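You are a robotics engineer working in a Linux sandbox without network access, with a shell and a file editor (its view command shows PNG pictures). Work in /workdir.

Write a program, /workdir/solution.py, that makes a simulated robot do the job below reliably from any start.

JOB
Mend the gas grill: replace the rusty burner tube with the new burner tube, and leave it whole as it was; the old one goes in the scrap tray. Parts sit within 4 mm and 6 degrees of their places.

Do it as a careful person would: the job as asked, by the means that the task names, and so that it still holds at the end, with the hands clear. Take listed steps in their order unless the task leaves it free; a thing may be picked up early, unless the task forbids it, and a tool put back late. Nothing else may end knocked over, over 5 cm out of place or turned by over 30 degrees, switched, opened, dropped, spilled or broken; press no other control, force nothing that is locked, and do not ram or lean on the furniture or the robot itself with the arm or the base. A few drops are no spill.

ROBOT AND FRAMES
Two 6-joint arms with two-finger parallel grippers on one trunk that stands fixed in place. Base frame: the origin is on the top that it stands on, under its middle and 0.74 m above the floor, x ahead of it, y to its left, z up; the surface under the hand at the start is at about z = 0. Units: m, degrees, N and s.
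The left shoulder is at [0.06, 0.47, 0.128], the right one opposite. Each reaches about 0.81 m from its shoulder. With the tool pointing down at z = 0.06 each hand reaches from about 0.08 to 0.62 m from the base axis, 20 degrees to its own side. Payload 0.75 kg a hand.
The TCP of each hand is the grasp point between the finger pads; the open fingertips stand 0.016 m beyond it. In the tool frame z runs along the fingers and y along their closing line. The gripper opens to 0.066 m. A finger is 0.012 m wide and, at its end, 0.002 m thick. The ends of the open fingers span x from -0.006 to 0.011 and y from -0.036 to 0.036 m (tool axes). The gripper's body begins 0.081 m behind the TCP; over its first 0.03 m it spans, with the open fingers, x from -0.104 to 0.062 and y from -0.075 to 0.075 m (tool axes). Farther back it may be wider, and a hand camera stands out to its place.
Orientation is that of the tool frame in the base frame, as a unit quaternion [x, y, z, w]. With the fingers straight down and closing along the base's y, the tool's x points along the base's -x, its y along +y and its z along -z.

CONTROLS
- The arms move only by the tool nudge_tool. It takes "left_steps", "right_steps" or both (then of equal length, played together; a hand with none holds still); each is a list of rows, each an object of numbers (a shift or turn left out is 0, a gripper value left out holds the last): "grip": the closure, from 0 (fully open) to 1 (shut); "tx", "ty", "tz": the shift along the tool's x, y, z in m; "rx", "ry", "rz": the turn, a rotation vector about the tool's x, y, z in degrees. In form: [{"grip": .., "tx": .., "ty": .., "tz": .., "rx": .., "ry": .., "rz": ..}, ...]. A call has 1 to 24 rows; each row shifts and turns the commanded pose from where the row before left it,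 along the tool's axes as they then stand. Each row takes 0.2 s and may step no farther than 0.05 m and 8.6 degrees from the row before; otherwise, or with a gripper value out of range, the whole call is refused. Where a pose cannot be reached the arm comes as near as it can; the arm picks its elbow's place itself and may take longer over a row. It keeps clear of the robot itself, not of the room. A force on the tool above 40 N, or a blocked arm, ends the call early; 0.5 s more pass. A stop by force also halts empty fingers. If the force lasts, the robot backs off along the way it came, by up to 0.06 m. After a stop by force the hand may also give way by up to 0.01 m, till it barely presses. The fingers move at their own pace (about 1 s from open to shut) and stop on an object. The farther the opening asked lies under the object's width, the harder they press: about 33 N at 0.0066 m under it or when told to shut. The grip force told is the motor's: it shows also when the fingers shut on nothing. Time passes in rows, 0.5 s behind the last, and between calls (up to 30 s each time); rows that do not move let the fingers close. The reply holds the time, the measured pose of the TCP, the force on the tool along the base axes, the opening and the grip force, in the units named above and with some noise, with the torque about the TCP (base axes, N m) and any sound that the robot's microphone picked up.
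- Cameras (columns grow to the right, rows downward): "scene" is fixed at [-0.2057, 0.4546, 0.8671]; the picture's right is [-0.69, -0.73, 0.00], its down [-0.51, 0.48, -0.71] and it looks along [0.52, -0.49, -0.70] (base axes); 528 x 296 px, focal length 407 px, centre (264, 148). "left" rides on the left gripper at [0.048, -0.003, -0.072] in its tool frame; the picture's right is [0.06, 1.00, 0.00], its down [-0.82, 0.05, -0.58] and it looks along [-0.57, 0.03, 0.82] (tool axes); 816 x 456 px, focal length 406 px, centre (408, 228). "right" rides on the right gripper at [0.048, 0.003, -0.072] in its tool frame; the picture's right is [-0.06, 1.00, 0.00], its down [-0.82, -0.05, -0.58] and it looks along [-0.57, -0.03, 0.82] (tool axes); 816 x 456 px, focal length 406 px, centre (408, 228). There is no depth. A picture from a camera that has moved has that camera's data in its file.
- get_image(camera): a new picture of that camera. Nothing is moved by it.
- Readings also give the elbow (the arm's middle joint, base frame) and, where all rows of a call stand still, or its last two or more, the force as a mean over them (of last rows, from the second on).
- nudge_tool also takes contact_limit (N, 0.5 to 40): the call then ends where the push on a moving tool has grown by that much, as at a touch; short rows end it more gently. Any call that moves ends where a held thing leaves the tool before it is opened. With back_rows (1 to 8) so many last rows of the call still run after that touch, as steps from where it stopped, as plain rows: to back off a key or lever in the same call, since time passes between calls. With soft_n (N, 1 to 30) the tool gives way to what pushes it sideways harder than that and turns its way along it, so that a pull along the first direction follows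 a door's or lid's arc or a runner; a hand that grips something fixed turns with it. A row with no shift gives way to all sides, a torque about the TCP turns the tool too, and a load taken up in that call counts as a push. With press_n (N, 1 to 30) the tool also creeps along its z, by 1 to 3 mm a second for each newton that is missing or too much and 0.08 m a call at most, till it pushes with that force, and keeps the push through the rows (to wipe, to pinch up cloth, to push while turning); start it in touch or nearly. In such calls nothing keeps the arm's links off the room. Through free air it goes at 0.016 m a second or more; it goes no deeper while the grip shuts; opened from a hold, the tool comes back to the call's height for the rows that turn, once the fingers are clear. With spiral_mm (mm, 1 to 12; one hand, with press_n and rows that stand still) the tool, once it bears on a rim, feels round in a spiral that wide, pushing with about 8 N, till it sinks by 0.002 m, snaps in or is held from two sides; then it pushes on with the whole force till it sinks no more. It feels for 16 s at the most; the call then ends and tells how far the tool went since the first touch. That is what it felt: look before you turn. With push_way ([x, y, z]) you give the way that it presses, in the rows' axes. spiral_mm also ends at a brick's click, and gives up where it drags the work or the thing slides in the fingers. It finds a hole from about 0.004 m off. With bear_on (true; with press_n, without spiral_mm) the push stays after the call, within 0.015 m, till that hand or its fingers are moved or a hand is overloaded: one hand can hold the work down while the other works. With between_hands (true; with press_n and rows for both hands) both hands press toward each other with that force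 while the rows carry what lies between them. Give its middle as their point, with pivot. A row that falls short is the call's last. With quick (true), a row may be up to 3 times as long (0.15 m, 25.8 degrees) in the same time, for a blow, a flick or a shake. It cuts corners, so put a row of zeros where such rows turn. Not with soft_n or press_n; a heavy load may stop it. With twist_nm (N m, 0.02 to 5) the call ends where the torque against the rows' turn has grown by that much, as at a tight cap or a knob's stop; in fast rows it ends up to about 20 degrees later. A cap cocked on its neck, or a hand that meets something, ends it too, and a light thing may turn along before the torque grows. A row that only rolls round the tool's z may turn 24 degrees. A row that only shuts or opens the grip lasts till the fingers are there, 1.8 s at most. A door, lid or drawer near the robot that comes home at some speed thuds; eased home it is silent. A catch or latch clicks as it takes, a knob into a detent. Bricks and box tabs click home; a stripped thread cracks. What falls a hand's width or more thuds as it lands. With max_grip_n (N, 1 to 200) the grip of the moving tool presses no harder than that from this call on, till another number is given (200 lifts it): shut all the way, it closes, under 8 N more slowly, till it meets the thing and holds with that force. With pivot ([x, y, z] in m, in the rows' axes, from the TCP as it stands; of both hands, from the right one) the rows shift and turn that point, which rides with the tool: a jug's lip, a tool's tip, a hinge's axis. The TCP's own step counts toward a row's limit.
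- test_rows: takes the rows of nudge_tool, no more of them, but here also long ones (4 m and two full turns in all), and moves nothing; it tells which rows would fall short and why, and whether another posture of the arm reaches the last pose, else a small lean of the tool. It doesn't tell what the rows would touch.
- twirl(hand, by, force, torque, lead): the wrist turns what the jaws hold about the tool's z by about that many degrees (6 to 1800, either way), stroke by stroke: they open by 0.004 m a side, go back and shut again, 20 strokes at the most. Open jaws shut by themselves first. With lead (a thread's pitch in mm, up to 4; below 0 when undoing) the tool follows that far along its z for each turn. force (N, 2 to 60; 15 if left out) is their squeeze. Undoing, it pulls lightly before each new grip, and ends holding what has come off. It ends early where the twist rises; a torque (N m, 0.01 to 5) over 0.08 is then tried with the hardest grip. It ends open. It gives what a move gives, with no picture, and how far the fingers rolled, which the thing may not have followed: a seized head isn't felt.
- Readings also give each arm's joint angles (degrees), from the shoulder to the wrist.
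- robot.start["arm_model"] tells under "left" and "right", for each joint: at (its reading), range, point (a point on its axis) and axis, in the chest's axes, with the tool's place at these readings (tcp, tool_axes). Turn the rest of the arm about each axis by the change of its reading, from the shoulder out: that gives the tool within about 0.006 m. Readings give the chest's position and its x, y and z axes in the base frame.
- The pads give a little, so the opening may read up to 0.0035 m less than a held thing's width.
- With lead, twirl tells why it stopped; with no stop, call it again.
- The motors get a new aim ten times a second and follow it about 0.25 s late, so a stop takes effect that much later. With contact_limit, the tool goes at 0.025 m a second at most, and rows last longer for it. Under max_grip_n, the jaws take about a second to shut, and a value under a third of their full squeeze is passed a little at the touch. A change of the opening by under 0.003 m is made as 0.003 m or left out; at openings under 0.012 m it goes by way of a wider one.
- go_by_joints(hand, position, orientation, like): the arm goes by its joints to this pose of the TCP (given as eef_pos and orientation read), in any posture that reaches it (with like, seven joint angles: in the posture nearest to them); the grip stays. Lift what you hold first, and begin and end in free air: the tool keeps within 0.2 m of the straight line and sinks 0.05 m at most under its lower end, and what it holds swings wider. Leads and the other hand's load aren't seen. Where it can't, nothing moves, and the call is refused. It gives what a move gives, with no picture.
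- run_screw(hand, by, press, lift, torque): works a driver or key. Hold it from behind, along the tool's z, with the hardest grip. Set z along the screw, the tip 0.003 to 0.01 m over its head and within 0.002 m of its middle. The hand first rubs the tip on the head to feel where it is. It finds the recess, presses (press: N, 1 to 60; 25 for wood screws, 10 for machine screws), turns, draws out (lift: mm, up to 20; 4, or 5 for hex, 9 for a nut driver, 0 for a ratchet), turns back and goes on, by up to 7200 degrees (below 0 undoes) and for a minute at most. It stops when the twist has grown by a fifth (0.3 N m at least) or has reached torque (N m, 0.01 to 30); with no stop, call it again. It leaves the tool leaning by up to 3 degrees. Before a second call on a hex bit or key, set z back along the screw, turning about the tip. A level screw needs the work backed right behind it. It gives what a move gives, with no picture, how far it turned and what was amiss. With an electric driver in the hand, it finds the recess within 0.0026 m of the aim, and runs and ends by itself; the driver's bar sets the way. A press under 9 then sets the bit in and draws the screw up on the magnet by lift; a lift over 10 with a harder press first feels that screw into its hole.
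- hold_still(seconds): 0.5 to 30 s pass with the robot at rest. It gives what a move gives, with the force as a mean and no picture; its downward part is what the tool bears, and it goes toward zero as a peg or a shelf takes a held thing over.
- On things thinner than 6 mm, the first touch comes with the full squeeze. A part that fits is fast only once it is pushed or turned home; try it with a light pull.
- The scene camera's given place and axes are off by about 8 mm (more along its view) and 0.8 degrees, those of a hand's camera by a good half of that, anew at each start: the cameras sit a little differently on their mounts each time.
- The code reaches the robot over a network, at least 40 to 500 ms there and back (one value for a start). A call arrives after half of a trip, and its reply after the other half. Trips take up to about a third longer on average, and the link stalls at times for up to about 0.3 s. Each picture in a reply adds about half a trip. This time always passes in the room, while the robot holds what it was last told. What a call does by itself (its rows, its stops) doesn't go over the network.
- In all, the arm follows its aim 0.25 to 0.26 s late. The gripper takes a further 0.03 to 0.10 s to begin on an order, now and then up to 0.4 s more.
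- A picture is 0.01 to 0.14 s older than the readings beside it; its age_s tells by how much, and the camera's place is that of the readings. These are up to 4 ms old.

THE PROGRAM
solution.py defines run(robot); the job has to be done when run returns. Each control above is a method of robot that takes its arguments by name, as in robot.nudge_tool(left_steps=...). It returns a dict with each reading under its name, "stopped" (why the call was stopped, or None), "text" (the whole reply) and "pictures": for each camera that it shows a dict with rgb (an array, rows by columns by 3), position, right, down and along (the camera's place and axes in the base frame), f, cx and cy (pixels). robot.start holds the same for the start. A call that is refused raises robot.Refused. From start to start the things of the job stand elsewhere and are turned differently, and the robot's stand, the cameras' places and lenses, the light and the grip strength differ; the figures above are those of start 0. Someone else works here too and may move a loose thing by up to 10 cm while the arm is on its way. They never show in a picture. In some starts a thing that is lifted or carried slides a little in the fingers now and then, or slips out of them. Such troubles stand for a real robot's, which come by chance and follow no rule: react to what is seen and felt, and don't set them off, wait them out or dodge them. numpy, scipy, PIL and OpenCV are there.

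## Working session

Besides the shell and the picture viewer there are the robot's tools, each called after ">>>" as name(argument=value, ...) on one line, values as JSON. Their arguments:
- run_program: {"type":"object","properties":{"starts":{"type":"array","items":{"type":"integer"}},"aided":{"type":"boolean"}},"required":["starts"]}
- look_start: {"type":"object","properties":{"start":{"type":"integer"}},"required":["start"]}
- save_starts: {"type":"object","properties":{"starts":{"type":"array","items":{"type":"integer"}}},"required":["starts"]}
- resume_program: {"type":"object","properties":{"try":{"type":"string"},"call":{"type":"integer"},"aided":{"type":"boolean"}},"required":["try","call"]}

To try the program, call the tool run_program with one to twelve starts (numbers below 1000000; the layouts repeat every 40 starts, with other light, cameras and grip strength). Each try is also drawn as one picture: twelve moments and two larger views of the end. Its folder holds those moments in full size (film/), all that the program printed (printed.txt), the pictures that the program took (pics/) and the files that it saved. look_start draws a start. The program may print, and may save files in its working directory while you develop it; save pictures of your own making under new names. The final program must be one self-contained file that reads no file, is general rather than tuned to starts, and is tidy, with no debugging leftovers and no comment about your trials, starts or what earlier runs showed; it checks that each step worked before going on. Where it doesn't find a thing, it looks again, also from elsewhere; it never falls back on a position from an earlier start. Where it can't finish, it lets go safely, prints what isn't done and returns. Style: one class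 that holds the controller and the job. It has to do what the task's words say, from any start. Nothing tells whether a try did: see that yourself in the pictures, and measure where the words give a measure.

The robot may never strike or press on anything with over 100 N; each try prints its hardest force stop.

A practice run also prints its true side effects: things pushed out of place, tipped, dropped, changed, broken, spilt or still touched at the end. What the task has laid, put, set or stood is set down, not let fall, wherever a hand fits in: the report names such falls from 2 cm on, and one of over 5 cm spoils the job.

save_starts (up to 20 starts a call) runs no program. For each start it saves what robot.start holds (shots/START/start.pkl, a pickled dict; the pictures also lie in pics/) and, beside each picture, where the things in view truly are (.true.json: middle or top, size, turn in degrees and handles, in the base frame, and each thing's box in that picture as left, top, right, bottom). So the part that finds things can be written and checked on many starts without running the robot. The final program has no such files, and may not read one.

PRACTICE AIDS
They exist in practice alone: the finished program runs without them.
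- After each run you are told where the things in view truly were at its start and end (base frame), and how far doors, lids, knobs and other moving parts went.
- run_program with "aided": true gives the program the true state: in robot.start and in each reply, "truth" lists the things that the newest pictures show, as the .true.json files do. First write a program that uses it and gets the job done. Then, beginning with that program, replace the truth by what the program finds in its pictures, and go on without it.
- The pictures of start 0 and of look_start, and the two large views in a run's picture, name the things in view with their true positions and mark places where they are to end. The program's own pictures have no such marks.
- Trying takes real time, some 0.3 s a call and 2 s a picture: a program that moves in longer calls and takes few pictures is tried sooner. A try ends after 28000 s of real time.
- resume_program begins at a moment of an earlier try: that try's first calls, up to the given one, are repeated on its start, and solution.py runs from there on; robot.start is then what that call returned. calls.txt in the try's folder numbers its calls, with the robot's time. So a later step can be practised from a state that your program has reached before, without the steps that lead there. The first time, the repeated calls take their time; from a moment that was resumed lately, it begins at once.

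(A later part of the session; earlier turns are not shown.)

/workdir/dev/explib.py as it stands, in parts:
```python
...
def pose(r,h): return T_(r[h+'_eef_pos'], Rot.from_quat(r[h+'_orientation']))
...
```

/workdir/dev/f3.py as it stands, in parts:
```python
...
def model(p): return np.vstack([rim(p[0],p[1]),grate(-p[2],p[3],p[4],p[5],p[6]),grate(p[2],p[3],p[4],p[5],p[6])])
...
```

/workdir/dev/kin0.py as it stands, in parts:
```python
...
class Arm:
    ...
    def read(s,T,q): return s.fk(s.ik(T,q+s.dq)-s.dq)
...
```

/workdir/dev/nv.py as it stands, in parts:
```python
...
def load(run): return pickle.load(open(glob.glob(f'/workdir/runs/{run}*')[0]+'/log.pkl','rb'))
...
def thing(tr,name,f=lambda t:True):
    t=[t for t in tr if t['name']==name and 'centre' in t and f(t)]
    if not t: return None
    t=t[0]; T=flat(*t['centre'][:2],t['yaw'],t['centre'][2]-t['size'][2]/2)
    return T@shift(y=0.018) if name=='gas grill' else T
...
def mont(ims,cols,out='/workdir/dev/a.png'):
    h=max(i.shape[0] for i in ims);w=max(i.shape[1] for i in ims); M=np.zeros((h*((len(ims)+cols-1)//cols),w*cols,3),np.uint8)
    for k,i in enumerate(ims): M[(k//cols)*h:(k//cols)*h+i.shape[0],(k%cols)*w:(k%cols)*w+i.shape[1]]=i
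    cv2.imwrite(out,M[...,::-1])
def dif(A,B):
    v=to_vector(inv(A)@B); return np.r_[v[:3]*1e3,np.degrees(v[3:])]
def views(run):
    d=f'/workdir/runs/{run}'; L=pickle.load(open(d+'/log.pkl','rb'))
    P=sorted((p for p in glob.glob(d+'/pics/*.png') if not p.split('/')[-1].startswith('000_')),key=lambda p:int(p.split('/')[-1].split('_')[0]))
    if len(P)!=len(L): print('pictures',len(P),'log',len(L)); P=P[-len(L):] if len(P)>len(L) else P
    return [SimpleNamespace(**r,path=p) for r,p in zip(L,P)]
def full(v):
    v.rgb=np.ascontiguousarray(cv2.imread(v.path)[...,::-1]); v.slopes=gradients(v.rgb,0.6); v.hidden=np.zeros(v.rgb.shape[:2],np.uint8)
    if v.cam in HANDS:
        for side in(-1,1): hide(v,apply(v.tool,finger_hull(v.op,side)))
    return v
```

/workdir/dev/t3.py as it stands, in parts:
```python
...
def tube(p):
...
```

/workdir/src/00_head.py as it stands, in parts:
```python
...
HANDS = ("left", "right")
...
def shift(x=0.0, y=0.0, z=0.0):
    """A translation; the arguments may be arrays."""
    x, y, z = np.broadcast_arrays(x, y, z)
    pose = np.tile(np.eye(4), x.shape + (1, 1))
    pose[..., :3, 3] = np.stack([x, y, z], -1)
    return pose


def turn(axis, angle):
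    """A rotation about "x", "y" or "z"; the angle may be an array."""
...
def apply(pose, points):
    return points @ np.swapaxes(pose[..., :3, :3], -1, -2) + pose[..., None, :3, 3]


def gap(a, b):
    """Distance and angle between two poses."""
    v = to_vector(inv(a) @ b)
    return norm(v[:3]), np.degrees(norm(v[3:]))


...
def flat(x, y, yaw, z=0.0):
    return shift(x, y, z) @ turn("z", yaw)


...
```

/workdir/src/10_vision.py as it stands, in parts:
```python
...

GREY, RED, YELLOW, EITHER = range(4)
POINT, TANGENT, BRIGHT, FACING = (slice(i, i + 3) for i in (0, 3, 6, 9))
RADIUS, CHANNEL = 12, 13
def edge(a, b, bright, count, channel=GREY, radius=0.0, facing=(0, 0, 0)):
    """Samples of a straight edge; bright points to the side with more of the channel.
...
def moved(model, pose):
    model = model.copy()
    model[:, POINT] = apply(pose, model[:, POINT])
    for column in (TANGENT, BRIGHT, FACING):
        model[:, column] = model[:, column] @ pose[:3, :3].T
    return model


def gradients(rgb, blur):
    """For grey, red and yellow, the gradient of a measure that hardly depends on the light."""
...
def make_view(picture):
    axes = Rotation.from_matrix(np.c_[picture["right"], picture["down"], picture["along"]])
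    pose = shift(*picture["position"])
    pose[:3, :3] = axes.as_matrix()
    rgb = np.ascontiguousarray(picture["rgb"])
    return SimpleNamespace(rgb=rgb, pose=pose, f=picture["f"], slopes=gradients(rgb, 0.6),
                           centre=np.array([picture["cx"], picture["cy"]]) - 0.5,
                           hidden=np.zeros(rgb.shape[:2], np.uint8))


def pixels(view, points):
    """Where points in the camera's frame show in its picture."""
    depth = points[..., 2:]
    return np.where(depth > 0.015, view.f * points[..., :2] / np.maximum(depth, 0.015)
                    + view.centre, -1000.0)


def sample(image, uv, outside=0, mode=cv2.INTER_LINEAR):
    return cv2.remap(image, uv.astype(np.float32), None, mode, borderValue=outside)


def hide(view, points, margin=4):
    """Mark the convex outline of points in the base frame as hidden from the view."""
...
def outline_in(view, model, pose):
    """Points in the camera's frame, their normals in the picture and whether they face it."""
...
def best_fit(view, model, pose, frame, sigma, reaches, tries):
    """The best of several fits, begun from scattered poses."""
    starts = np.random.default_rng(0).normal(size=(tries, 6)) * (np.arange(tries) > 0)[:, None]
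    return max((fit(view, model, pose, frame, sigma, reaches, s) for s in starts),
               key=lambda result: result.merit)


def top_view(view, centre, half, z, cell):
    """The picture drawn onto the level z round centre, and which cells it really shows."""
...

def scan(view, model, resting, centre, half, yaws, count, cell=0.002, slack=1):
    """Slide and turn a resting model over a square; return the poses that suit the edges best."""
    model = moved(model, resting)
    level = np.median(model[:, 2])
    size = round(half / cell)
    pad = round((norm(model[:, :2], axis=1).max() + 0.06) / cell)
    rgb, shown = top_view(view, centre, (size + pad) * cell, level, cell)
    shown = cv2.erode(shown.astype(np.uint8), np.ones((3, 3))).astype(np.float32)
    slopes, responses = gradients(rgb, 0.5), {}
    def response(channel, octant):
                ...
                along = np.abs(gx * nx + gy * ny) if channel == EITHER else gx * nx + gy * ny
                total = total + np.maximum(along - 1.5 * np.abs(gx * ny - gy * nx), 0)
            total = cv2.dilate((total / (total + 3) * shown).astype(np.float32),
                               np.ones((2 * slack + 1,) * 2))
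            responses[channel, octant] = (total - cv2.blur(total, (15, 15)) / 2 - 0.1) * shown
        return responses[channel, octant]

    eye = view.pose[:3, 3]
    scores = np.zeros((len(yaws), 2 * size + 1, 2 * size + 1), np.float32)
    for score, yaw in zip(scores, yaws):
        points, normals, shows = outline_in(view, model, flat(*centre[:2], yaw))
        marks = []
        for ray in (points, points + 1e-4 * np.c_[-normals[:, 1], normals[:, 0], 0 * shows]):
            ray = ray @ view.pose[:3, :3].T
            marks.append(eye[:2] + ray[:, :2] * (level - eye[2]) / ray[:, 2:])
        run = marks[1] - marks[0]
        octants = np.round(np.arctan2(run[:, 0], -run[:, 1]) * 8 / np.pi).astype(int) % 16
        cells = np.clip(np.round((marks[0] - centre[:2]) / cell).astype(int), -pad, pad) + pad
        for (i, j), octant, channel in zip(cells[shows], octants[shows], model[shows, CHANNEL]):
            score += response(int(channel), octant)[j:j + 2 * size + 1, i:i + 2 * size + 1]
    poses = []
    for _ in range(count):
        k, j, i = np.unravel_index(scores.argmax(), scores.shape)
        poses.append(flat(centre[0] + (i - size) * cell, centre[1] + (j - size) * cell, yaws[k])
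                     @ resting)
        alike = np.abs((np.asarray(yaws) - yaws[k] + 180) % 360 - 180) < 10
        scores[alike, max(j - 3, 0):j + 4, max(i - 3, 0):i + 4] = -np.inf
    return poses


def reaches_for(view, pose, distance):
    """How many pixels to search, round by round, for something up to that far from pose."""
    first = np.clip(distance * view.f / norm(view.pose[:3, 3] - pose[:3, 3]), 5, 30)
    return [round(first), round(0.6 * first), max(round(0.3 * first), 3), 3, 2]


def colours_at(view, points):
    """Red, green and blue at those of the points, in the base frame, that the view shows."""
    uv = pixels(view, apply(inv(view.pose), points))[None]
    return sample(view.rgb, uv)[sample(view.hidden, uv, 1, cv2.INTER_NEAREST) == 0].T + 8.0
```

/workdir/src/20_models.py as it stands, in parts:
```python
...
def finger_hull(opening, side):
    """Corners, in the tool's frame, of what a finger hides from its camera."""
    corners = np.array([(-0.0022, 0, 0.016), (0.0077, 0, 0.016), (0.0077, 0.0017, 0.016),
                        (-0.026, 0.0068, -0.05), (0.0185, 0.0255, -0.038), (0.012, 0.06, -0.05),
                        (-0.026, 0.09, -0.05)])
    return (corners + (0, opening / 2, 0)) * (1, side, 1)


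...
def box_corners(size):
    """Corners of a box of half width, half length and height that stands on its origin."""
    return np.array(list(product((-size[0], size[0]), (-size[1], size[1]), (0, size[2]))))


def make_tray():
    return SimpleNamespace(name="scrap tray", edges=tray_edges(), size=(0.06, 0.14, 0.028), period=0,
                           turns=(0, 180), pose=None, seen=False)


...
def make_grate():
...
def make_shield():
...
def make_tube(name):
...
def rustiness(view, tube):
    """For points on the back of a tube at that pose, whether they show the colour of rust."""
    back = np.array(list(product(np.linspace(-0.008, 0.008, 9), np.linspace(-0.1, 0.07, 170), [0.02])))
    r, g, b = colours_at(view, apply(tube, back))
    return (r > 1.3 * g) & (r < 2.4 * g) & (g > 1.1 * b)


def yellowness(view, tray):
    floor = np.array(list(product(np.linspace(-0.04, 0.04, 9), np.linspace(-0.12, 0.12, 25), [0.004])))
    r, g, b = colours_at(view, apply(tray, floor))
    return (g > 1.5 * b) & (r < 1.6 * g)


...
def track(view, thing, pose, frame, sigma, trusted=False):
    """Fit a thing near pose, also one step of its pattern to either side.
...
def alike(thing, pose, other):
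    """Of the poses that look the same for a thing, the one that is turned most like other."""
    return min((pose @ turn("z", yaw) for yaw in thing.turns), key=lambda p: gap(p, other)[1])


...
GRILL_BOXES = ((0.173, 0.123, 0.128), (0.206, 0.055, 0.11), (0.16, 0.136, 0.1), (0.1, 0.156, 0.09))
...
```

View /workdir/dev/a.png

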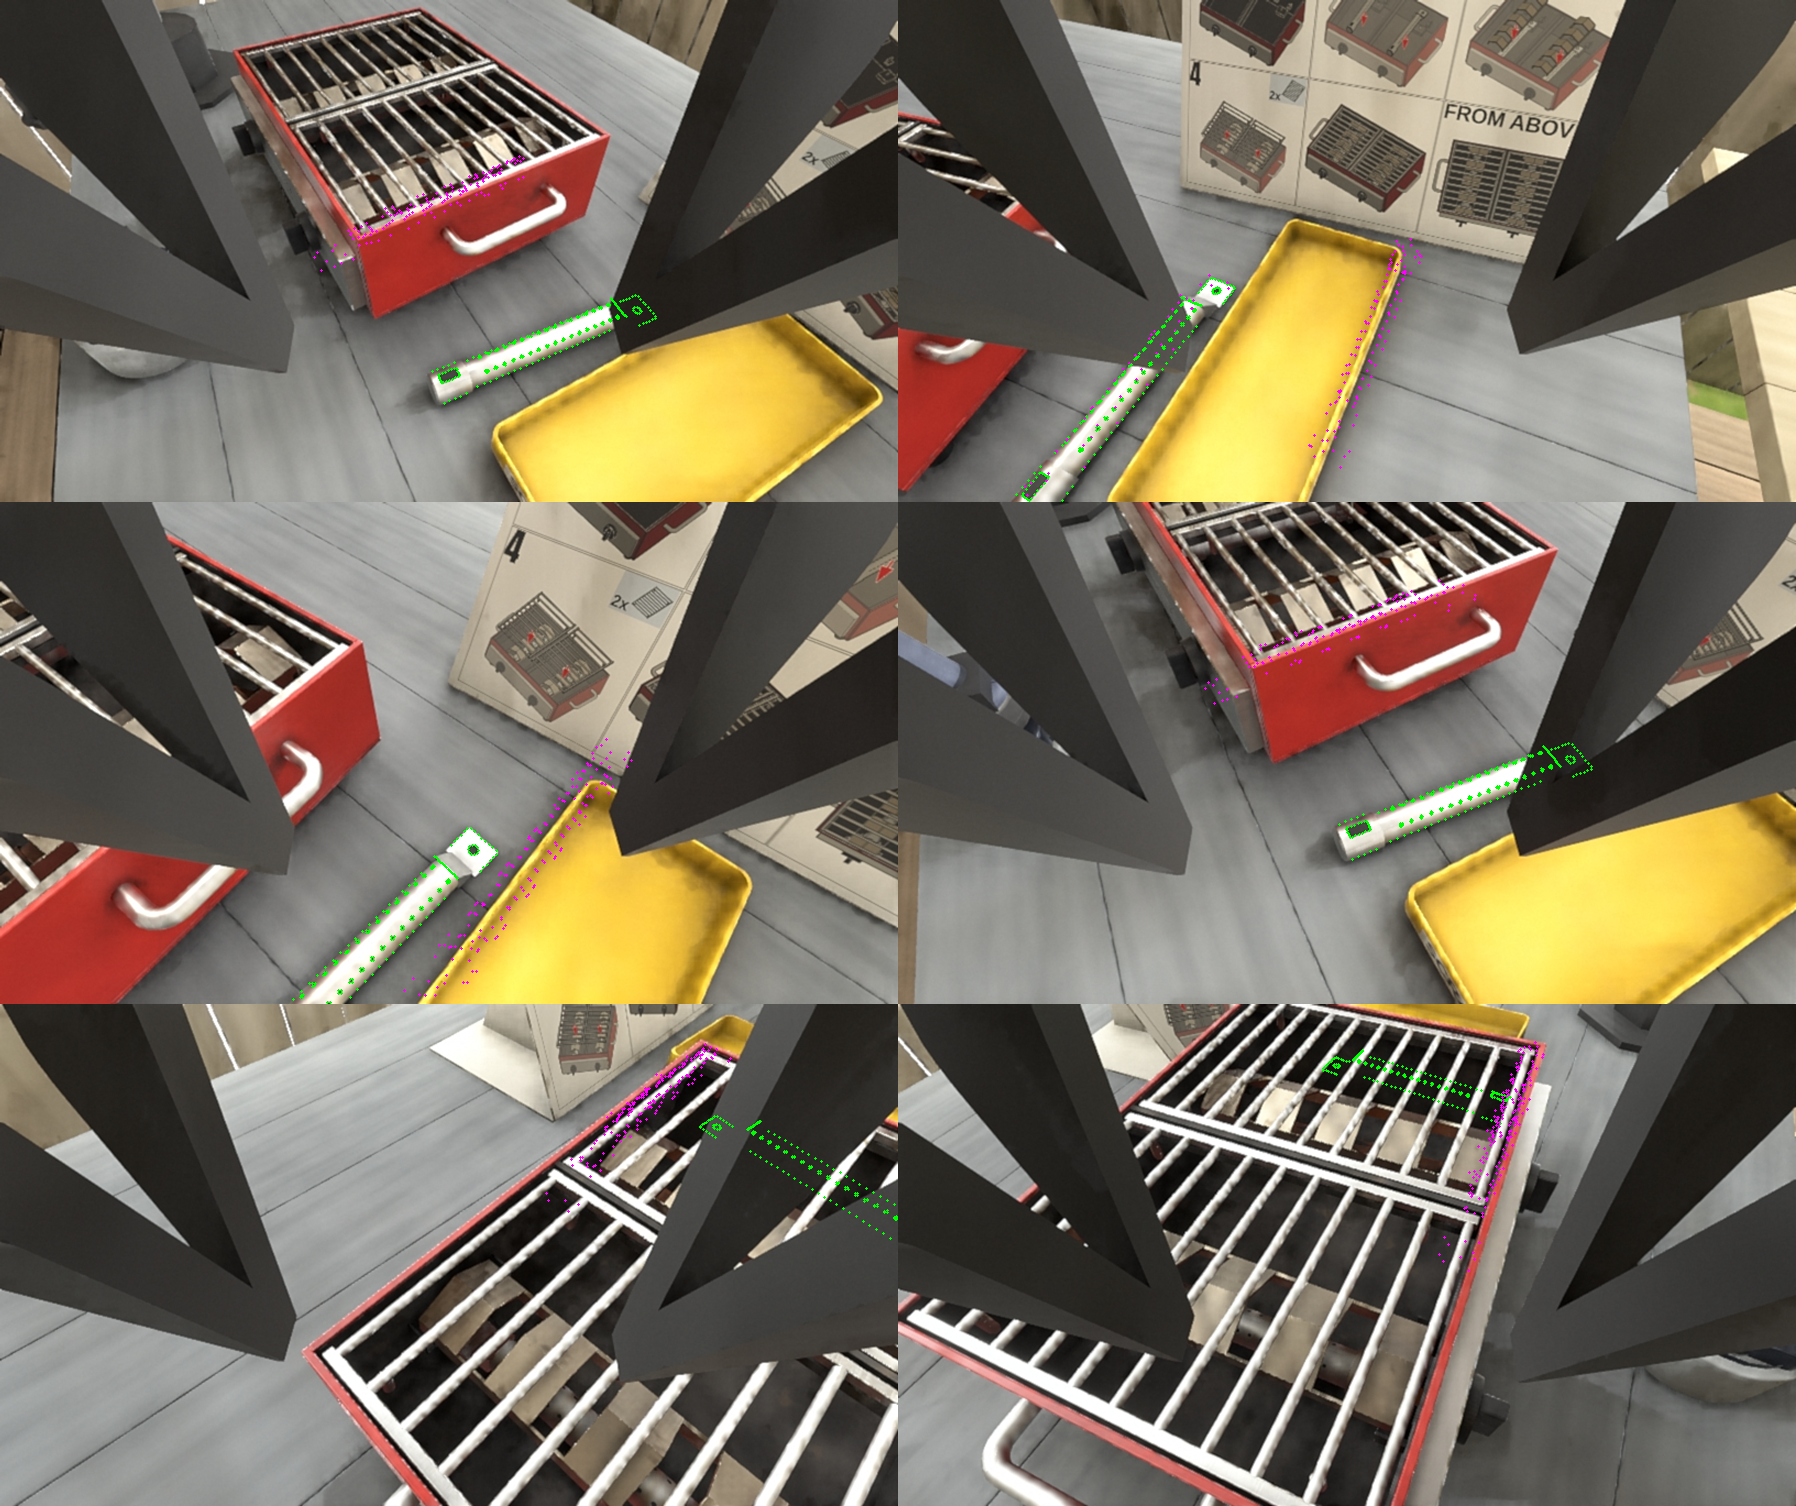

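```bash
cd /workdir/dev; python - <<'E'
from nv import *
import os
for d in sorted(glob.glob('/workdir/runs/01[678]_*')):
    run=os.path.basename(d); V=views(run); P={}
    for i,v in enumerate(V):
        for t in v.truth or []:
            if t['name'] in('gas grill','scrap tray') and 'centre' in t:
                k=(tuple(t['centre']),t['yaw'])
                if not P.setdefault(t['name'],[]) or P[t['name']][-1][1]!=k: P[t['name']].append((i,k))
    print(run,{n:(len(a),a[0],a[-1]) for n,a in P.items() if len(a)>1})
print(V[5].truth)
E
```

```text
016_start3 {}
017_start13 {'gas grill': (2, (0, ((0.447, 0.142, 0.064), -126.0)), (85, ((0.444, 0.143, 0.064), -128.0))), 'scrap tray': (2, (0, ((0.35, -0.385, 0.014), -90.0)), (62, ((0.352, -0.385, 0.014), -90.0)))}
017_start3 {}
018_start0 {'scrap tray': (2, (0, ((0.267, -0.344, 0.014), -98.0)), (37, ((0.267, -0.344, 0.014), -97.0)))}
018_start1 {}
018_start10 {}
018_start13 {'scrap tray': (2, (0, ((0.35, -0.385, 0.014), -90.0)), (44, ((0.351, -0.385, 0.014), -90.0)))}
018_start18 {}
018_start2 {'scrap tray': (2, (0, ((0.35, -0.285, 0.014), -90.0)), (47, ((0.351, -0.279, 0.014), -92.0)))}
018_start21 {}
018_start29 {}
018_start32 {}
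018_start34 {}
018_start7 {'scrap tray': (2, (0, ((0.35, -0.285, 0.014), -90.0)), (69, ((0.349, -0.29, 0.014), -89.0)))}
018_start9 {}
[{'name': 'gas grill', 'centre': [0.262, 0.074, 0.064], 'size': [0.412, 0.276, 0.128], 'yaw': -86.0, 'tilt': 0, 'foot_top_z': [0.0, 0.128]}, {'name': 'burner tube', 'centre': [0.278, 0.16, 0.058], 'size': [0.028, 0.218, 0.026], 'yaw': -86.0, 'tilt': 0, 'foot_top_z': [0.045, 0.071]}, {'name': 'heat shield', 'centre': [0.274, 0.159, 0.088], 'size': [0.056, 0.226, 0.026], 'yaw': -86.0, 'tilt': 0, 'foot_top_z': [0.075, 0.101]}, {'name': 'grill grate', 'centre': [0.274, 0.159, 0.116], 'size': [0.16, 0.228, 0.018], 'yaw': -86.0, 'tilt': 0, 'foot_top_z': [0.107, 0.125]}, {'name': 'burner tube', 'centre': [0.298, -0.182, 0.013], 'size': [0.028, 0.218, 0.026], 'yaw': -94.0, 'tilt': 0, 'foot_top_z': [0.0, 0.026]}, {'name': 'heat shield', 'centre': [0.286, -0.008, 0.088], 'size': [0.056, 0.226, 0.026], 'yaw': -86.0, 'tilt': 0, 'foot_top_z': [0.075, 0.101]}, {'name': 'grill grate', 'centre': [0.286, -0.008, 0.116], 'size': [0.16, 0.228, 0.018], 'yaw': -86.0, 'tilt': 0, 'foot_top_z': [0.107, 0.125]}, {'name': 'rusty burner tube', 'centre': [0.29, -0.008, 0.058], 'size': [0.028, 0.218, 0.026], 'yaw': -86.0, 'tilt': 0, 'foot_top_z': [0.045, 0.071]}, {'name': 'scrap tray', 'top': [0.35, -0.285, 0.004], 'size': [0.114, 0.274], 'yaw': -90.0}, {'name': 'scrap tray', 'centre': [0.35, -0.285, 0.014], 'size': [0.12, 0.28, 0.028], 'yaw': -90.0, 'tilt': 0, 'foot_top_z': [0.0, 0.028]}, {'name': 'leaflet', 'centre': [0.618, -0.274, 0.133], 'size': [0.42, 0.193, 0.265], 'yaw': -86.0, 'tilt': 0, 'foot_top_z': [0.0, 0.265]}]
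```

```bash
cd /workdir/dev; cat > mk.py <<'E'
from nv import *
import os
TH={'burner tube':make_tube('new'),'rusty burner tube':make_tube('old'),'heat shield':make_shield(),'grill grate':make_grate(),'scrap tray':make_tray()}
D=[]; rng=np.random.default_rng(0)
for d in sorted(glob.glob('/workdir/runs/018_*')):
    run=os.path.basename(d); V=views(run); cnt={}
    for i in rng.permutation(len(V)):
        v=V[i]
        if v.cam not in HANDS or v.op<0.06 or i<11: continue
        g=thing(v.truth,'gas grill')
        for t in v.truth:
            if t['name'] not in TH or 'centre' not in t or t['centre'][2]>0.025 or t['tilt']>3 or cnt.get(t['name'],0)>=3: continue
            T=thing([t],t['name']); th=TH[t['name']]
            if norm(T[:2,3]-v.pose[:2,3])>0.4: continue
            if not hasattr(v,'rgb'): full(v)
            b=max((best_fit(v,th.edges,T@turn('z',a),T,(0.006,0.006,0.003,1.5,2,1.5),reaches_for(v,T,0.015),8) for a in (0,180)),key=lambda r:r.merit)
            b=track(v,th,b.pose,b.pose,(0.003,0.003,0.003,1.5,2,1.5))
            if b.share>0.65 and b.hits>45:
                D.append((run,int(i),t['name'],b.pose,b.share,b.hits)); cnt[t['name']]=cnt.get(t['name'],0)+1
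        if hasattr(v,'rgb'): del v.rgb,v.slopes,v.hidden
    print(run,cnt,flush=True)
pickle.dump(D,open('bench.pkl','wb')); print(len(D))
E
time python mk.py
```

```text
018_start0 {'heat shield': 3, 'grill grate': 3, 'rusty burner tube': 3, 'burner tube': 3, 'scrap tray': 1}
018_start1 {'grill grate': 3, 'burner tube': 3, 'rusty burner tube': 3, 'heat shield': 3, 'scrap tray': 3}
018_start10 {'burner tube': 3, 'grill grate': 3, 'heat shield': 3, 'rusty burner tube': 3, 'scrap tray': 3}
018_start13 {'grill grate': 3, 'rusty burner tube': 3, 'burner tube': 3, 'heat shield': 3, 'scrap tray': 3}
018_start18 {'burner tube': 3, 'grill grate': 1, 'heat shield': 1, 'scrap tray': 2}
018_start2 {'burner tube': 3, 'rusty burner tube': 3, 'heat shield': 2, 'scrap tray': 2, 'grill grate': 1}
018_start21 {'heat shield': 3, 'burner tube': 3, 'grill grate': 3, 'rusty burner tube': 3, 'scrap tray': 3}
018_start29 {'heat shield': 3, 'burner tube': 3, 'grill grate': 3, 'scrap tray': 3}
018_start32 {'burner tube': 3, 'rusty burner tube': 3, 'heat shield': 3, 'scrap tray': 3, 'grill grate': 2}
018_start34 {'heat shield': 3, 'rusty burner tube': 3, 'scrap tray': 3, 'burner tube': 3, 'grill grate': 1}
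018_start7 {'rusty burner tube': 3, 'scrap tray': 3, 'burner tube': 3, 'heat shield': 3, 'grill grate': 2}
018_start9 {'burner tube': 3, 'scrap tray': 3}
150
real	1m21.577s
user	1m20.109s
sys	0m1.575s
```

```bash
cd /workdir/dev; python - <<'E'
import re
p='/workdir/src/10_vision.py'; s=open(p).read()
s=s.replace("""        scores[alike, max(j - 3, 0):j + 4, max(i - 3, 0):i + 4] = -np.inf""","""        scores[alike, max(j - apart, 0):j + apart + 1, max(i - apart, 0):i + apart + 1] = -np.inf""")
s=s.replace("""def scan(view, model, resting, centre, half, yaws, count, cell=0.002, slack=1):""","""def scan(view, model, resting, centre, half, yaws, count, cell=0.002, slack=1, apart=3):""")
open(p,'w').write(s)
E
cat > r2.py <<'E'
from nv import *
TH={'burner tube':make_tube('new'),'rusty burner tube':make_tube('old'),'heat shield':make_shield(),'grill grate':make_grate(),'scrap tray':make_tray()}
D=pickle.load(open('bench.pkl','rb')); rng=np.random.default_rng(1); R={}; cache={}
part=int(sys.argv[1])
for run,i,name,T,sh,h in D[part::2]:
    if run not in cache: cache={run:views(run)}
    v=full(SimpleNamespace(**vars(cache[run][i]))); th=TH[name]; c=T[:3,3]+np.r_[rng.uniform(-.08,.08,2),0]
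    yaws=np.arange(0,360/len(th.turns),2.5)
    var={'a3':(th.edges[::1+len(th.edges)//150],3),'a10':(th.edges[::1+len(th.edges)//150],10)}
    if 'tube' in name:
        big=th.edges[norm(th.edges[:,FACING],axis=1)<1.3]; var['noports']=(big,10)
    for k,(m,ap) in var.items():
        P=scan(v,m,np.eye(4),c,0.2,yaws,30,apart=ap)
        dd=[dif(T,alike(th,p,T)) for p in P]
        rank=[j for j,d in enumerate(dd) if abs(d[0])<7 and abs(d[1])<7+1e3*th.period and abs(d[5])<6]
        R.setdefault((name,k),[]).append(rank[0] if rank else 99)
for k,a in sorted(R.items()): print(k,len(a),[x for x in sorted(a) if x])
E
(python r2.py 0 > o0.txt &  python r2.py 1 > o1.txt; wait); cat o0.txt o1.txt
```

```text
('burner tube', 'a10') 21 [1, 1, 1, 2, 2, 3, 4, 4, 5, 5, 7, 18, 99, 99, 99, 99]
('burner tube', 'a3') 21 [1, 1, 1, 2, 2, 4, 4, 5, 8, 10, 11, 19, 99, 99, 99, 99]
('burner tube', 'noports') 21 [1, 2, 2, 7, 12, 27, 99, 99]
('grill grate', 'a10') 11 [1]
('grill grate', 'a3') 11 [1]
('heat shield', 'a10') 13 []
('heat shield', 'a3') 13 []
('rusty burner tube', 'a10') 15 [1, 1, 2, 13, 18, 20, 28, 99, 99, 99, 99, 99, 99]
('rusty burner tube', 'a3') 15 [1, 1, 3, 7, 13, 16, 99, 99, 99, 99, 99, 99, 99]
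('rusty burner tube', 'noports') 15 [2, 2, 5, 5, 6, 8, 20]
('scrap tray', 'a10') 15 []
('scrap tray', 'a3') 15 []
('burner tube', 'a10') 15 [1, 2, 3, 3, 5, 12, 15, 16, 18, 99, 99]
('burner tube', 'a3') 15 [1, 3, 4, 5, 5, 11, 29, 99, 99, 99, 99]
('burner tube', 'noports') 15 [1, 2, 3, 6, 10, 14, 99]
('grill grate', 'a10') 14 []
('grill grate', 'a3') 14 []
('heat shield', 'a10') 17 [1, 3]
('heat shield', 'a3') 17 [1, 3]
('rusty burner tube', 'a10') 12 [2, 13, 19, 99, 99, 99, 99, 99, 99, 99]
('rusty burner tube', 'a3') 12 [2, 16, 28, 99, 99, 99, 99, 99, 99, 99]
('rusty burner tube', 'noports') 12 [1, 4, 4, 6, 10, 16, 99, 99, 99]
('scrap tray', 'a10') 17 [99, 99, 99, 99]
('scrap tray', 'a3') 17 [1, 1, 1, 2]
```

```bash
cd /workdir/dev; python - <<'E'
p='/workdir/src/10_vision.py'; s=open(p).read()
old=s[s.index("        for (i, j), octant, channel in zip(cells[shows]"):s.index("    poses = []\n    for _ in range(count)")]
new='''        sums = np.zeros((3,) + score.shape, np.float32)
        for (i, j), octant, row in zip(cells[shows], octants[shows], model[shows]):
            sums[int(np.sign(row[RADIUS]))] += response(int(row[CHANNEL]), octant)[j:j + side, i:i + side]
        score += sums[0] + 2 * np.minimum(sums[1], sums[-1])
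'''
s=s.replace(old,new).replace("    scores = np.zeros((len(yaws), 2 * size + 1, 2 * size + 1), np.float32)","    side = 2 * size + 1\n    scores = np.zeros((len(yaws), side, side), np.float32)")
open(p,'w').write(s)
E
cat > r2.py <<'E'
from nv import *
TH={'burner tube':make_tube('new'),'rusty burner tube':make_tube('old'),'heat shield':make_shield(),'grill grate':make_grate(),'scrap tray':make_tray()}
D=pickle.load(open('bench.pkl','rb')); rng=np.random.default_rng(1); R={}; cache={}
part=int(sys.argv[1])
for run,i,name,T,sh,h in D[part::2]:
    if 'tube' not in name: continue
    if run not in cache: cache={run:views(run)}
    v=full(SimpleNamespace(**vars(cache[run][i]))); th=TH[name]; c=T[:3,3]+np.r_[rng.uniform(-.08,.08,2),0]
    yaws=np.arange(0,360/len(th.turns),2.5)
    big=th.edges[norm(th.edges[:,FACING],axis=1)<1.3]
    fl=np.vstack([big[big[:,RADIUS]!=0],big[big[:,RADIUS]==0][::2]])
    pol=fl.copy(); pol[pol[:,RADIUS]!=0,CHANNEL]=RED if 'rusty' in name else GREY
    g=thing(v.truth,'gas grill')
    for k,m in {'big':big,'fl':fl,'pol':pol,'hide':fl}.items():
        if k=='hide' and g is not None: hide(v,apply(g,box_corners(GRILL_BOXES[0])))
        P=scan(v,m,np.eye(4),c,0.2,yaws,30,apart=6)
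        dd=[dif(T,alike(th,p,T)) for p in P]
        rank=[j for j,d in enumerate(dd) if abs(d[0])<7 and abs(d[1])<7+1e3*th.period and abs(d[5])<6]
        R.setdefault((name,k),[]).append(rank[0] if rank else 99)
        if k=='hide' and (not rank or rank[0]>8): print(run,i,name,'%.2f/%.0f'%(sh,h),dd[0])
for k,a in sorted(R.items()): print(k,len(a),[x for x in sorted(a) if x])
E
(python r2.py 0 > o0.txt &  python r2.py 1 > o1.txt; wait); cat o0.txt o1.txt
```

```text
018_start0 39 rusty burner tube 0.79/77 [154.35 -46.16  -3.31  -0.03  -0.44  10.78]
018_start0 37 rusty burner tube 0.91/129 [ 168.45 -106.29   -6.03   -0.43    1.12 -169.38]
018_start10 45 rusty burner tube 0.81/55 [-186.31  139.97    3.84    1.46   -0.6   119.44]
018_start13 44 rusty burner tube 0.91/108 [  -1.77 -138.42   -9.52    0.77   -0.48   89.29]
018_start18 31 burner tube 0.96/179 [-107.24  -65.11   -0.69    0.92   -0.13  177.11]
018_start18 30 burner tube 0.83/104 [-148.46  101.76   -4.43   -0.01   -0.26  -70.53]
018_start29 38 burner tube 0.98/111 [ 2.1  13.    0.51  0.07 -0.38 -9.28]
018_start34 17 burner tube 0.71/140 [-105.96   -8.98   -0.12   -0.27    0.14  -24.65]
018_start34 31 burner tube 0.77/52 [-23.7    5.02   0.97  -0.36   0.12  13.31]
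018_start7 69 rusty burner tube 0.93/141 [  11.46 -168.39   -2.82    0.02    0.11  -88.2 ]
018_start7 62 rusty burner tube 0.92/89 [-117.55  111.71    0.63    0.58   -0.53  105.39]
('burner tube', 'big') 21 [1, 1, 4, 13, 14, 99, 99, 99, 99]
('burner tube', 'fl') 21 [2, 2, 2, 2, 5, 5, 6, 99, 99, 99, 99, 99]
('burner tube', 'hide') 21 [1, 2, 2, 5, 16, 99, 99, 99, 99]
('burner tube', 'pol') 21 [1, 9, 11, 18, 99]
('rusty burner tube', 'big') 15 [1, 1, 11, 11, 12, 99, 99, 99, 99]
('rusty burner tube', 'fl') 15 [1, 17, 99, 99, 99, 99, 99]
('rusty burner tube', 'hide') 15 [1, 17, 99, 99, 99, 99, 99]
('rusty burner tube', 'pol') 15 [1, 1, 1, 25, 99, 99]
018_start0 71 rusty burner tube 0.92/128 [  4.51 -73.94  -4.04   1.07  -1.32 178.1 ]
018_start1 61 rusty burner tube 0.84/65 [-139.78    4.22   -4.23   -0.1    -0.22  -18.72]
018_start10 44 rusty burner tube 0.99/92 [ 83.68 -50.58   0.68  -0.36   0.07 159.82]
018_start13 103 rusty burner tube 0.88/67 [   3.72 -136.6    -5.1     0.4    -0.21   89.06]
018_start2 41 burner tube 0.88/173 [-87.29 -71.6   -0.23  -0.08  -1.     3.88]
018_start21 40 burner tube 0.88/62 [ 52.61 217.98   0.43   0.38  -0.19  20.63]
018_start32 44 rusty burner tube 0.84/137 [  -6.31  -12.95   -5.25   -0.24   -0.59 -177.11]
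('burner tube', 'big') 15 [1, 1, 1, 1, 2, 3, 10, 99]
('burner tube', 'fl') 15 [2, 2, 2, 3, 23, 26, 99]
('burner tube', 'hide') 15 [2, 2, 2, 3, 26, 99]
('burner tube', 'pol') 15 [1, 1, 1, 1, 2, 2, 13]
('rusty burner tube', 'big') 12 [1, 3, 7, 16, 20, 99, 99]
('rusty burner tube', 'fl') 12 [2, 5, 5, 9, 19, 99, 99, 99]
('rusty burner tube', 'hide') 12 [5, 9, 19, 29, 99, 99]
('rusty burner tube', 'pol') 12 [1, 1, 1, 2, 3, 3, 4, 22, 99, 99]
```

```bash
cd /workdir/dev; cat > r3.py <<'E'
from nv import *
D=pickle.load(open('bench.pkl','rb')); ims=[]
for run,i,nm in (('018_start18',31,'burner tube'),('018_start29',38,'burner tube'),('018_start34',17,'burner tube'),('018_start2',41,'burner tube'),('018_start0',37,'rusty burner tube'),('018_start7',69,'rusty burner tube'),('018_start32',44,'rusty burner tube'),('018_start10',44,'rusty burner tube')):
    T=[d[3] for d in D if d[:3]==(run,i,nm)][0]; v=full(views(run)[i])
    rgb,sh=top_view(v,T[:2,3],0.2,0.015,0.002); rgb[~sh]//=3
    ims.append(cv2.resize(rgb,None,fx=2,fy=2))
mont(ims,4)
E
python r3.py
```

```text
(no output)
```

View /workdir/dev/a.png

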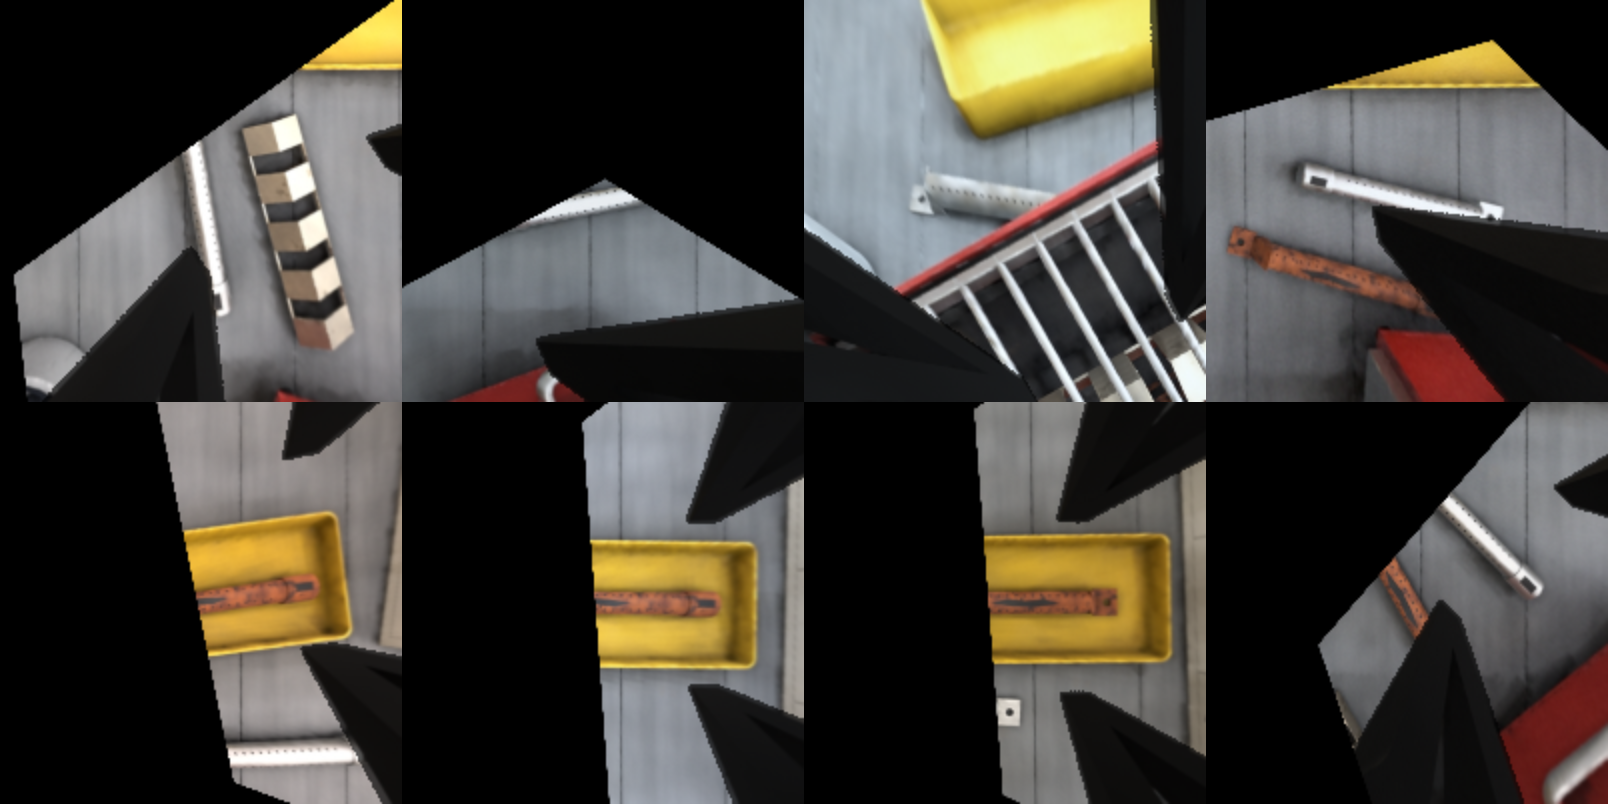

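```bash
cd /workdir; python - <<'E'
p='/workdir/src/10_vision.py'; s=open(p).read()
s=s.replace("GREY, RED, YELLOW, EITHER = range(4)","GREY, RED, YELLOW, EITHER, STEEL, RUST = range(6)")
a=s.index("def scan(view"); b=s.index("def reaches_for")
s=s[:a]+'''def is_rust(view, rgb):
    r, g, b = np.moveaxis((rgb + 8.0) / view.tint, -1, 0)
    return (r > 1.3 * g) & (r < 2.4 * g) & (g > 1.1 * b) & (g < 1.8 * b) & (rgb.min(-1) < 180)


def is_yellow(view, rgb):
    r, g, b = np.moveaxis((rgb + 8.0) / view.tint, -1, 0)
    return (g > 1.5 * b) & (r < 1.6 * g)


def stripes(view, rgb, channel, normal, cell):
    """How much each cell of a top view lies on a stripe of steel or rust as wide as a tube."""
    levels = np.log((rgb + 8.0) / view.tint)
    tone = is_rust(view, rgb) if channel == RUST else 2 * levels.min(-1) - levels.max(-1)
    tone = cv2.GaussianBlur(tone.astype(np.float32), (0, 0), 0.004 / cell)
    step = np.round(normal * 0.024 / cell).astype(int)
    rise = np.maximum(tone - np.maximum(np.roll(tone, step, (1, 0)), np.roll(tone, -step, (1, 0))), 0)
    return rise / (rise + 0.15) - 0.2


def borders(slopes, channel, normal, slack):
    """How much each cell of a top view lies within slack cells of an edge with that normal."""
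    (nx, ny), total = normal, 0
    for source in ((GREY, RED) if channel == EITHER else (channel,)):
        gx, gy = np.moveaxis(slopes[source], -1, 0)
        along = np.abs(gx * nx + gy * ny) if channel == EITHER else gx * nx + gy * ny
        total = total + np.maximum(along - 1.5 * np.abs(gx * ny - gy * nx), 0)
    total = cv2.dilate((total / (total + 3)).astype(np.float32), np.ones((2 * slack + 1,) * 2))
    return total - cv2.blur(total, (15, 15)) / 2 - 0.1


def scan(view, model, z, centre, half, yaws, count, cell=0.002, slack=1):
    """Slide and turn a model that rests at height z over a square; return its best poses."""
    model = moved(model, shift(z=z))
    level = np.median(model[:, 2])
    size = round(half / cell)
    side, pad = 2 * size + 1, round((norm(model[:, :2], axis=1).max() + 0.06) / cell)
    rgb, shown = top_view(view, centre, (size + pad) * cell, level, cell)
    shown = cv2.erode(shown.astype(np.uint8), np.ones((2 * slack + 3,) * 2)).astype(np.float32)
    slopes, responses = gradients(rgb, 0.5), {}

    def response(channel, octant):
        if (channel, octant) not in responses:
            normal = np.array([np.cos(octant * np.pi / 8), np.sin(octant * np.pi / 8)])
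            responses[channel, octant] = shown * (
                stripes(view, rgb, channel, normal, cell) if channel in (STEEL, RUST)
                else borders(slopes, channel, normal, slack))
        return responses[channel, octant]

    eye = view.pose[:3, 3]
    scores = np.zeros((len(yaws), side, side), np.float32)
    for score, yaw in zip(scores, yaws):
        points, normals, shows = outline_in(view, model, flat(*centre[:2], yaw))
        marks = []
        for ray in (points, points + 1e-4 * np.c_[-normals[:, 1], normals[:, 0], 0 * shows]):
            ray = ray @ view.pose[:3, :3].T
            marks.append(eye[:2] + ray[:, :2] * (level - eye[2]) / ray[:, 2:])
        run = marks[1] - marks[0]
        octants = np.round(np.arctan2(run[:, 0], -run[:, 1]) * 8 / np.pi).astype(int) % 16
        cells = np.clip(np.round((marks[0] - centre[:2]) / cell).astype(int), -pad, pad) + pad
        for (i, j), octant, channel in zip(cells[shows], octants[shows], model[shows, CHANNEL]):
            score += response(int(channel), octant)[j:j + side, i:i + side]
    poses = []
    for _ in range(count):
        k, j, i = np.unravel_index(scores.argmax(), scores.shape)
        poses.append(flat(centre[0] + (i - size) * cell, centre[1] + (j - size) * cell, yaws[k], z))
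        near = np.abs((np.asarray(yaws) - yaws[k] + 90) % 180 - 90) < 10
        scores[near, max(j - 5, 0):j + 6, max(i - 5, 0):i + 6] = -np.inf
    return poses


'''+s[b:]
a=s.index("def colours_at")
s=s[:a]+'''def colours_at(view, points):
    """The colours at those of the points, in the base frame, that the view shows."""
    uv = pixels(view, apply(inv(view.pose), points))[None]
    return sample(view.rgb, uv)[sample(view.hidden, uv, 1, cv2.INTER_NEAREST) == 0]


def hide_fingers(view, opening):
    """Mark the fingers as hidden; they are grey, so their colour is the camera's tint."""
    for side in (-1, 1):
        hide(view, apply(view.tool, finger_hull(opening, side)))
    grey = view.rgb[cv2.erode(view.hidden, np.ones((25, 25))) > 0] + 8.0
    view.tint = np.median(grey / grey[:, 1:2], axis=0)


'''
s=s.replace("hidden=np.zeros(rgb.shape[:2], np.uint8))","hidden=np.zeros(rgb.shape[:2], np.uint8), tint=np.ones(3))")
open(p,'w').write(s)

p='/workdir/src/20_models.py'; s=open(p).read()
s=s.replace("""    r, g, b = colours_at(view, apply(tube, back))
    return (r > 1.3 * g) & (r < 2.4 * g) & (g > 1.1 * b)""","""    return is_rust(view, colours_at(view, apply(tube, back)))""")
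s=s.replace("""    r, g, b = colours_at(view, apply(tray, floor))
    return (g > 1.5 * b) & (r < 1.6 * g)""","""    return is_yellow(view, colours_at(view, apply(tray, floor)))""")
open(p,'w').write(s)
p='/workdir/dev/nv.py'; s=open(p).read()
s=s.replace("""    if v.cam in HANDS:
        for side in(-1,1): hide(v,apply(v.tool,finger_hull(v.op,side)))""","""    v.tint=np.ones(3)
    if v.cam in HANDS: hide_fingers(v,v.op)""").replace("make_tube('new')","make_tube('new',STEEL)")
open(p,'w').write(s)
E
cd dev; cat > r2.py <<'E'
from nv import *
TH={'burner tube':make_tube('new'),'rusty burner tube':make_tube('old'),'heat shield':make_shield(),'grill grate':make_grate(),'scrap tray':make_tray()}
D=pickle.load(open('bench.pkl','rb')); rng=np.random.default_rng(1); R={}; cache={}
part=int(sys.argv[1])
for run,i,name,T,sh,h in D[part::2]:
    if 'tube' not in name: continue
    if run not in cache: cache={run:views(run)}
    v=full(SimpleNamespace(**vars(cache[run][i]))); th=TH[name]; c=T[:3,3]+np.r_[rng.uniform(-.08,.08,2),0]
    yaws=np.arange(0,180,2.5)
    m=edge((0,-0.107,0.015),(0,0.107,0.015),(1,0,0),40,RUST if 'rusty' in name else STEEL)
    g=thing(v.truth,'gas grill')
    for k in ('plain','hide'):
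        if k=='hide' and g is not None: hide(v,apply(g,box_corners(GRILL_BOXES[0])))
        t=time.time(); P=scan(v,m,0,c,0.2,yaws,30)
        dd=[dif(T,min((p,p@turn('z',180)),key=lambda q:gap(q,T)[1])) for p in P]
        rank=[j for j,d in enumerate(dd) if abs(d[0])<7 and abs(d[1])<7+1e3*th.period and abs(d[5])<6]
        R.setdefault((name,k),[]).append(rank[0] if rank else 99)
        if k=='hide' and (not rank or rank[0]>0): print(run,i,name,'%.2f/%.0f'%(sh,h),rank[:1],dd[0],'%.1f'%(time.time()-t))
for k,a in sorted(R.items()): print(k,len(a),[x for x in sorted(a) if x])
E
(python r2.py 0 > o0.txt &  python r2.py 1 > o1.txt; wait); cat o0.txt o1.txt
```

```text
018_start0 39 rusty burner tube 0.79/77 [11] [  0.99 -19.96  -4.48   0.03  -0.44  -4.22] 0.3
018_start0 37 rusty burner tube 0.91/129 [5] [ -5.47 -19.99  -3.84   0.74   0.33   5.61] 0.2
018_start1 66 burner tube 0.96/167 [] [-231.99   24.26    0.74    0.55    0.18   32.14] 0.2
018_start1 61 burner tube 0.95/165 [2] [ 4.71 92.42  0.12  0.4  -0.24 -5.04] 0.2
018_start10 44 burner tube 0.99/161 [1] [-190.22  -53.31    2.45   -0.07    0.69  -67.82] 0.2
018_start10 12 burner tube 0.75/141 [10] [ 5.4  42.44 -1.08  1.01  0.62 -6.03] 0.2
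018_start10 45 rusty burner tube 0.81/55 [14] [51.22 28.37 -1.49  1.3   0.35 44.44] 0.2
018_start13 44 rusty burner tube 0.91/108 [13] [  1.64 -24.47  -7.95   0.8    0.17   1.79] 0.2
018_start13 52 rusty burner tube 0.74/153 [1] [ -1.53 -16.02  -3.02   0.19   0.28  -3.86] 0.2
018_start13 37 burner tube 0.94/139 [4] [ 66.03 145.42  -1.1    0.2    0.59 -58.69] 0.2
018_start18 30 burner tube 0.83/104 [26] [-158.65   65.59   -4.38    0.03   -0.26  -88.03] 0.2
018_start2 37 rusty burner tube 0.79/96 [1] [15.28 -0.08  0.84  0.34  0.34 12.35] 0.2
018_start21 61 rusty burner tube 0.95/135 [16] [ -3.62 -18.26  -3.59   0.51  -0.24  -0.65] 0.2
018_start21 46 burner tube 0.86/91 [1] [13.91 -4.17 -0.37  0.29 -0.38 12.16] 0.2
018_start29 38 burner tube 0.98/111 [4] [ -5.49 -75.97   0.4    0.05  -0.38  -1.78] 0.2
018_start34 92 rusty burner tube 0.84/118 [5] [11.12 -0.66 -0.24  0.75 -0.57 12.85] 0.3
018_start34 17 burner tube 0.71/140 [] [-166.19  -29.17    0.16   -0.27    0.13  -27.15] 0.3
018_start34 31 burner tube 0.77/52 [14] [-133.16  -70.47    1.61   -0.37   -0.18  -76.69] 0.3
018_start7 12 burner tube 0.70/150 [2] [-1.15 30.88  3.93  0.79 -0.39  2.52] 0.2
018_start7 47 burner tube 0.88/134 [8] [-149.71 -253.61    3.61   -0.76    1.41  -27.76] 0.2
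018_start7 62 rusty burner tube 0.92/89 [2] [18.47  1.88 -0.93  0.68  0.03 15.39] 0.2
018_start7 25 burner tube 0.75/132 [] [ 7.36 38.6   3.    0.56  0.16 -0.45] 0.2
018_start9 20 burner tube 0.85/111 [12] [101.5  -97.43   0.12   0.66  -0.42 -66.21] 0.2
('burner tube', 'hide') 21 [1, 1, 2, 2, 4, 4, 8, 10, 12, 14, 26, 99, 99, 99]
('burner tube', 'plain') 21 [1, 2, 2, 4, 4, 10, 12, 18, 25, 26, 99, 99, 99, 99]
('rusty burner tube', 'hide') 15 [1, 1, 2, 5, 5, 11, 13, 14, 16]
('rusty burner tube', 'plain') 15 [1, 1, 2, 5, 5, 11, 13, 14, 16]
018_start0 71 rusty burner tube 0.92/128 [14] [  7.08 -21.05  -3.27   0.82   0.73  -6.89] 0.3
018_start0 39 burner tube 0.71/130 [1] [ -0.85 -19.01  -0.6   -0.6    0.     0.33] 0.4
018_start0 37 burner tube 0.71/121 [4] [-157.21   56.51   -0.32    0.04    0.23   -7.21] 0.4
018_start0 38 burner tube 0.80/143 [16] [-153.29   45.08   -0.08    0.59   -0.1    -6.8 ] 0.4
018_start1 39 rusty burner tube 0.85/61 [] [ -8.78 -11.82  -3.19   0.36   0.97   6.01] 0.3
018_start1 61 rusty burner tube 0.84/65 [19] [ -6.92 -50.63  -3.65  -0.1   -0.22 -18.72] 0.3
018_start10 53 rusty burner tube 0.96/131 [13] [  0.86 -62.51   0.7    0.35  -0.16   5.01] 0.3
018_start10 44 rusty burner tube 0.99/92 [14] [  4.5  -12.98   0.29  -0.14  -0.22  19.82] 0.3
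018_start13 103 rusty burner tube 0.88/67 [3] [ 17.62 -20.82  -4.34   0.37   0.17 -15.94] 0.3
018_start2 41 burner tube 0.88/173 [1] [ 4.16 25.6   1.29 -0.01 -1.   -3.62] 0.3
018_start21 47 burner tube 0.98/177 [] [ -22.69 -106.66   -1.37    0.22   -0.02   24.68] 0.3
018_start21 40 burner tube 0.88/62 [] [103.59 107.12  -0.25   0.42   0.17 -76.86] 0.2
018_start29 36 burner tube 0.85/120 [9] [-78.42 -92.71  -1.08   0.67   0.48 -16.42] 0.2
018_start32 53 burner tube 0.95/145 [26] [231.44 112.38   0.05   0.45  -0.13 -66.08] 0.3
018_start32 38 rusty burner tube 0.91/166 [1] [ 6.46 -0.89 -0.55  0.53 -0.02  7.19] 0.3
018_start32 46 burner tube 0.94/113 [1] [-247.36 -141.92   -1.52    0.21   -0.63  -60.19] 0.3
018_start34 117 rusty burner tube 0.67/113 [7] [ -6.55 -21.37  -0.31   0.05   0.35   4.99] 0.2
018_start34 38 burner tube 0.95/139 [] [-146.43   26.84    2.27    0.1     0.46  -76.99] 0.2
018_start7 40 rusty burner tube 0.93/121 [1] [11.93 -3.35  0.02  0.5   0.56  9.87] 0.2
('burner tube', 'hide') 15 [1, 1, 1, 4, 9, 16, 26, 99, 99, 99]
('burner tube', 'plain') 15 [1, 1, 4, 4, 13, 15, 16, 26, 99, 99, 99]
('rusty burner tube', 'hide') 12 [1, 1, 3, 7, 13, 14, 14, 19, 99]
('rusty burner tube', 'plain') 12 [1, 1, 3, 5, 14, 14, 19, 99]
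```

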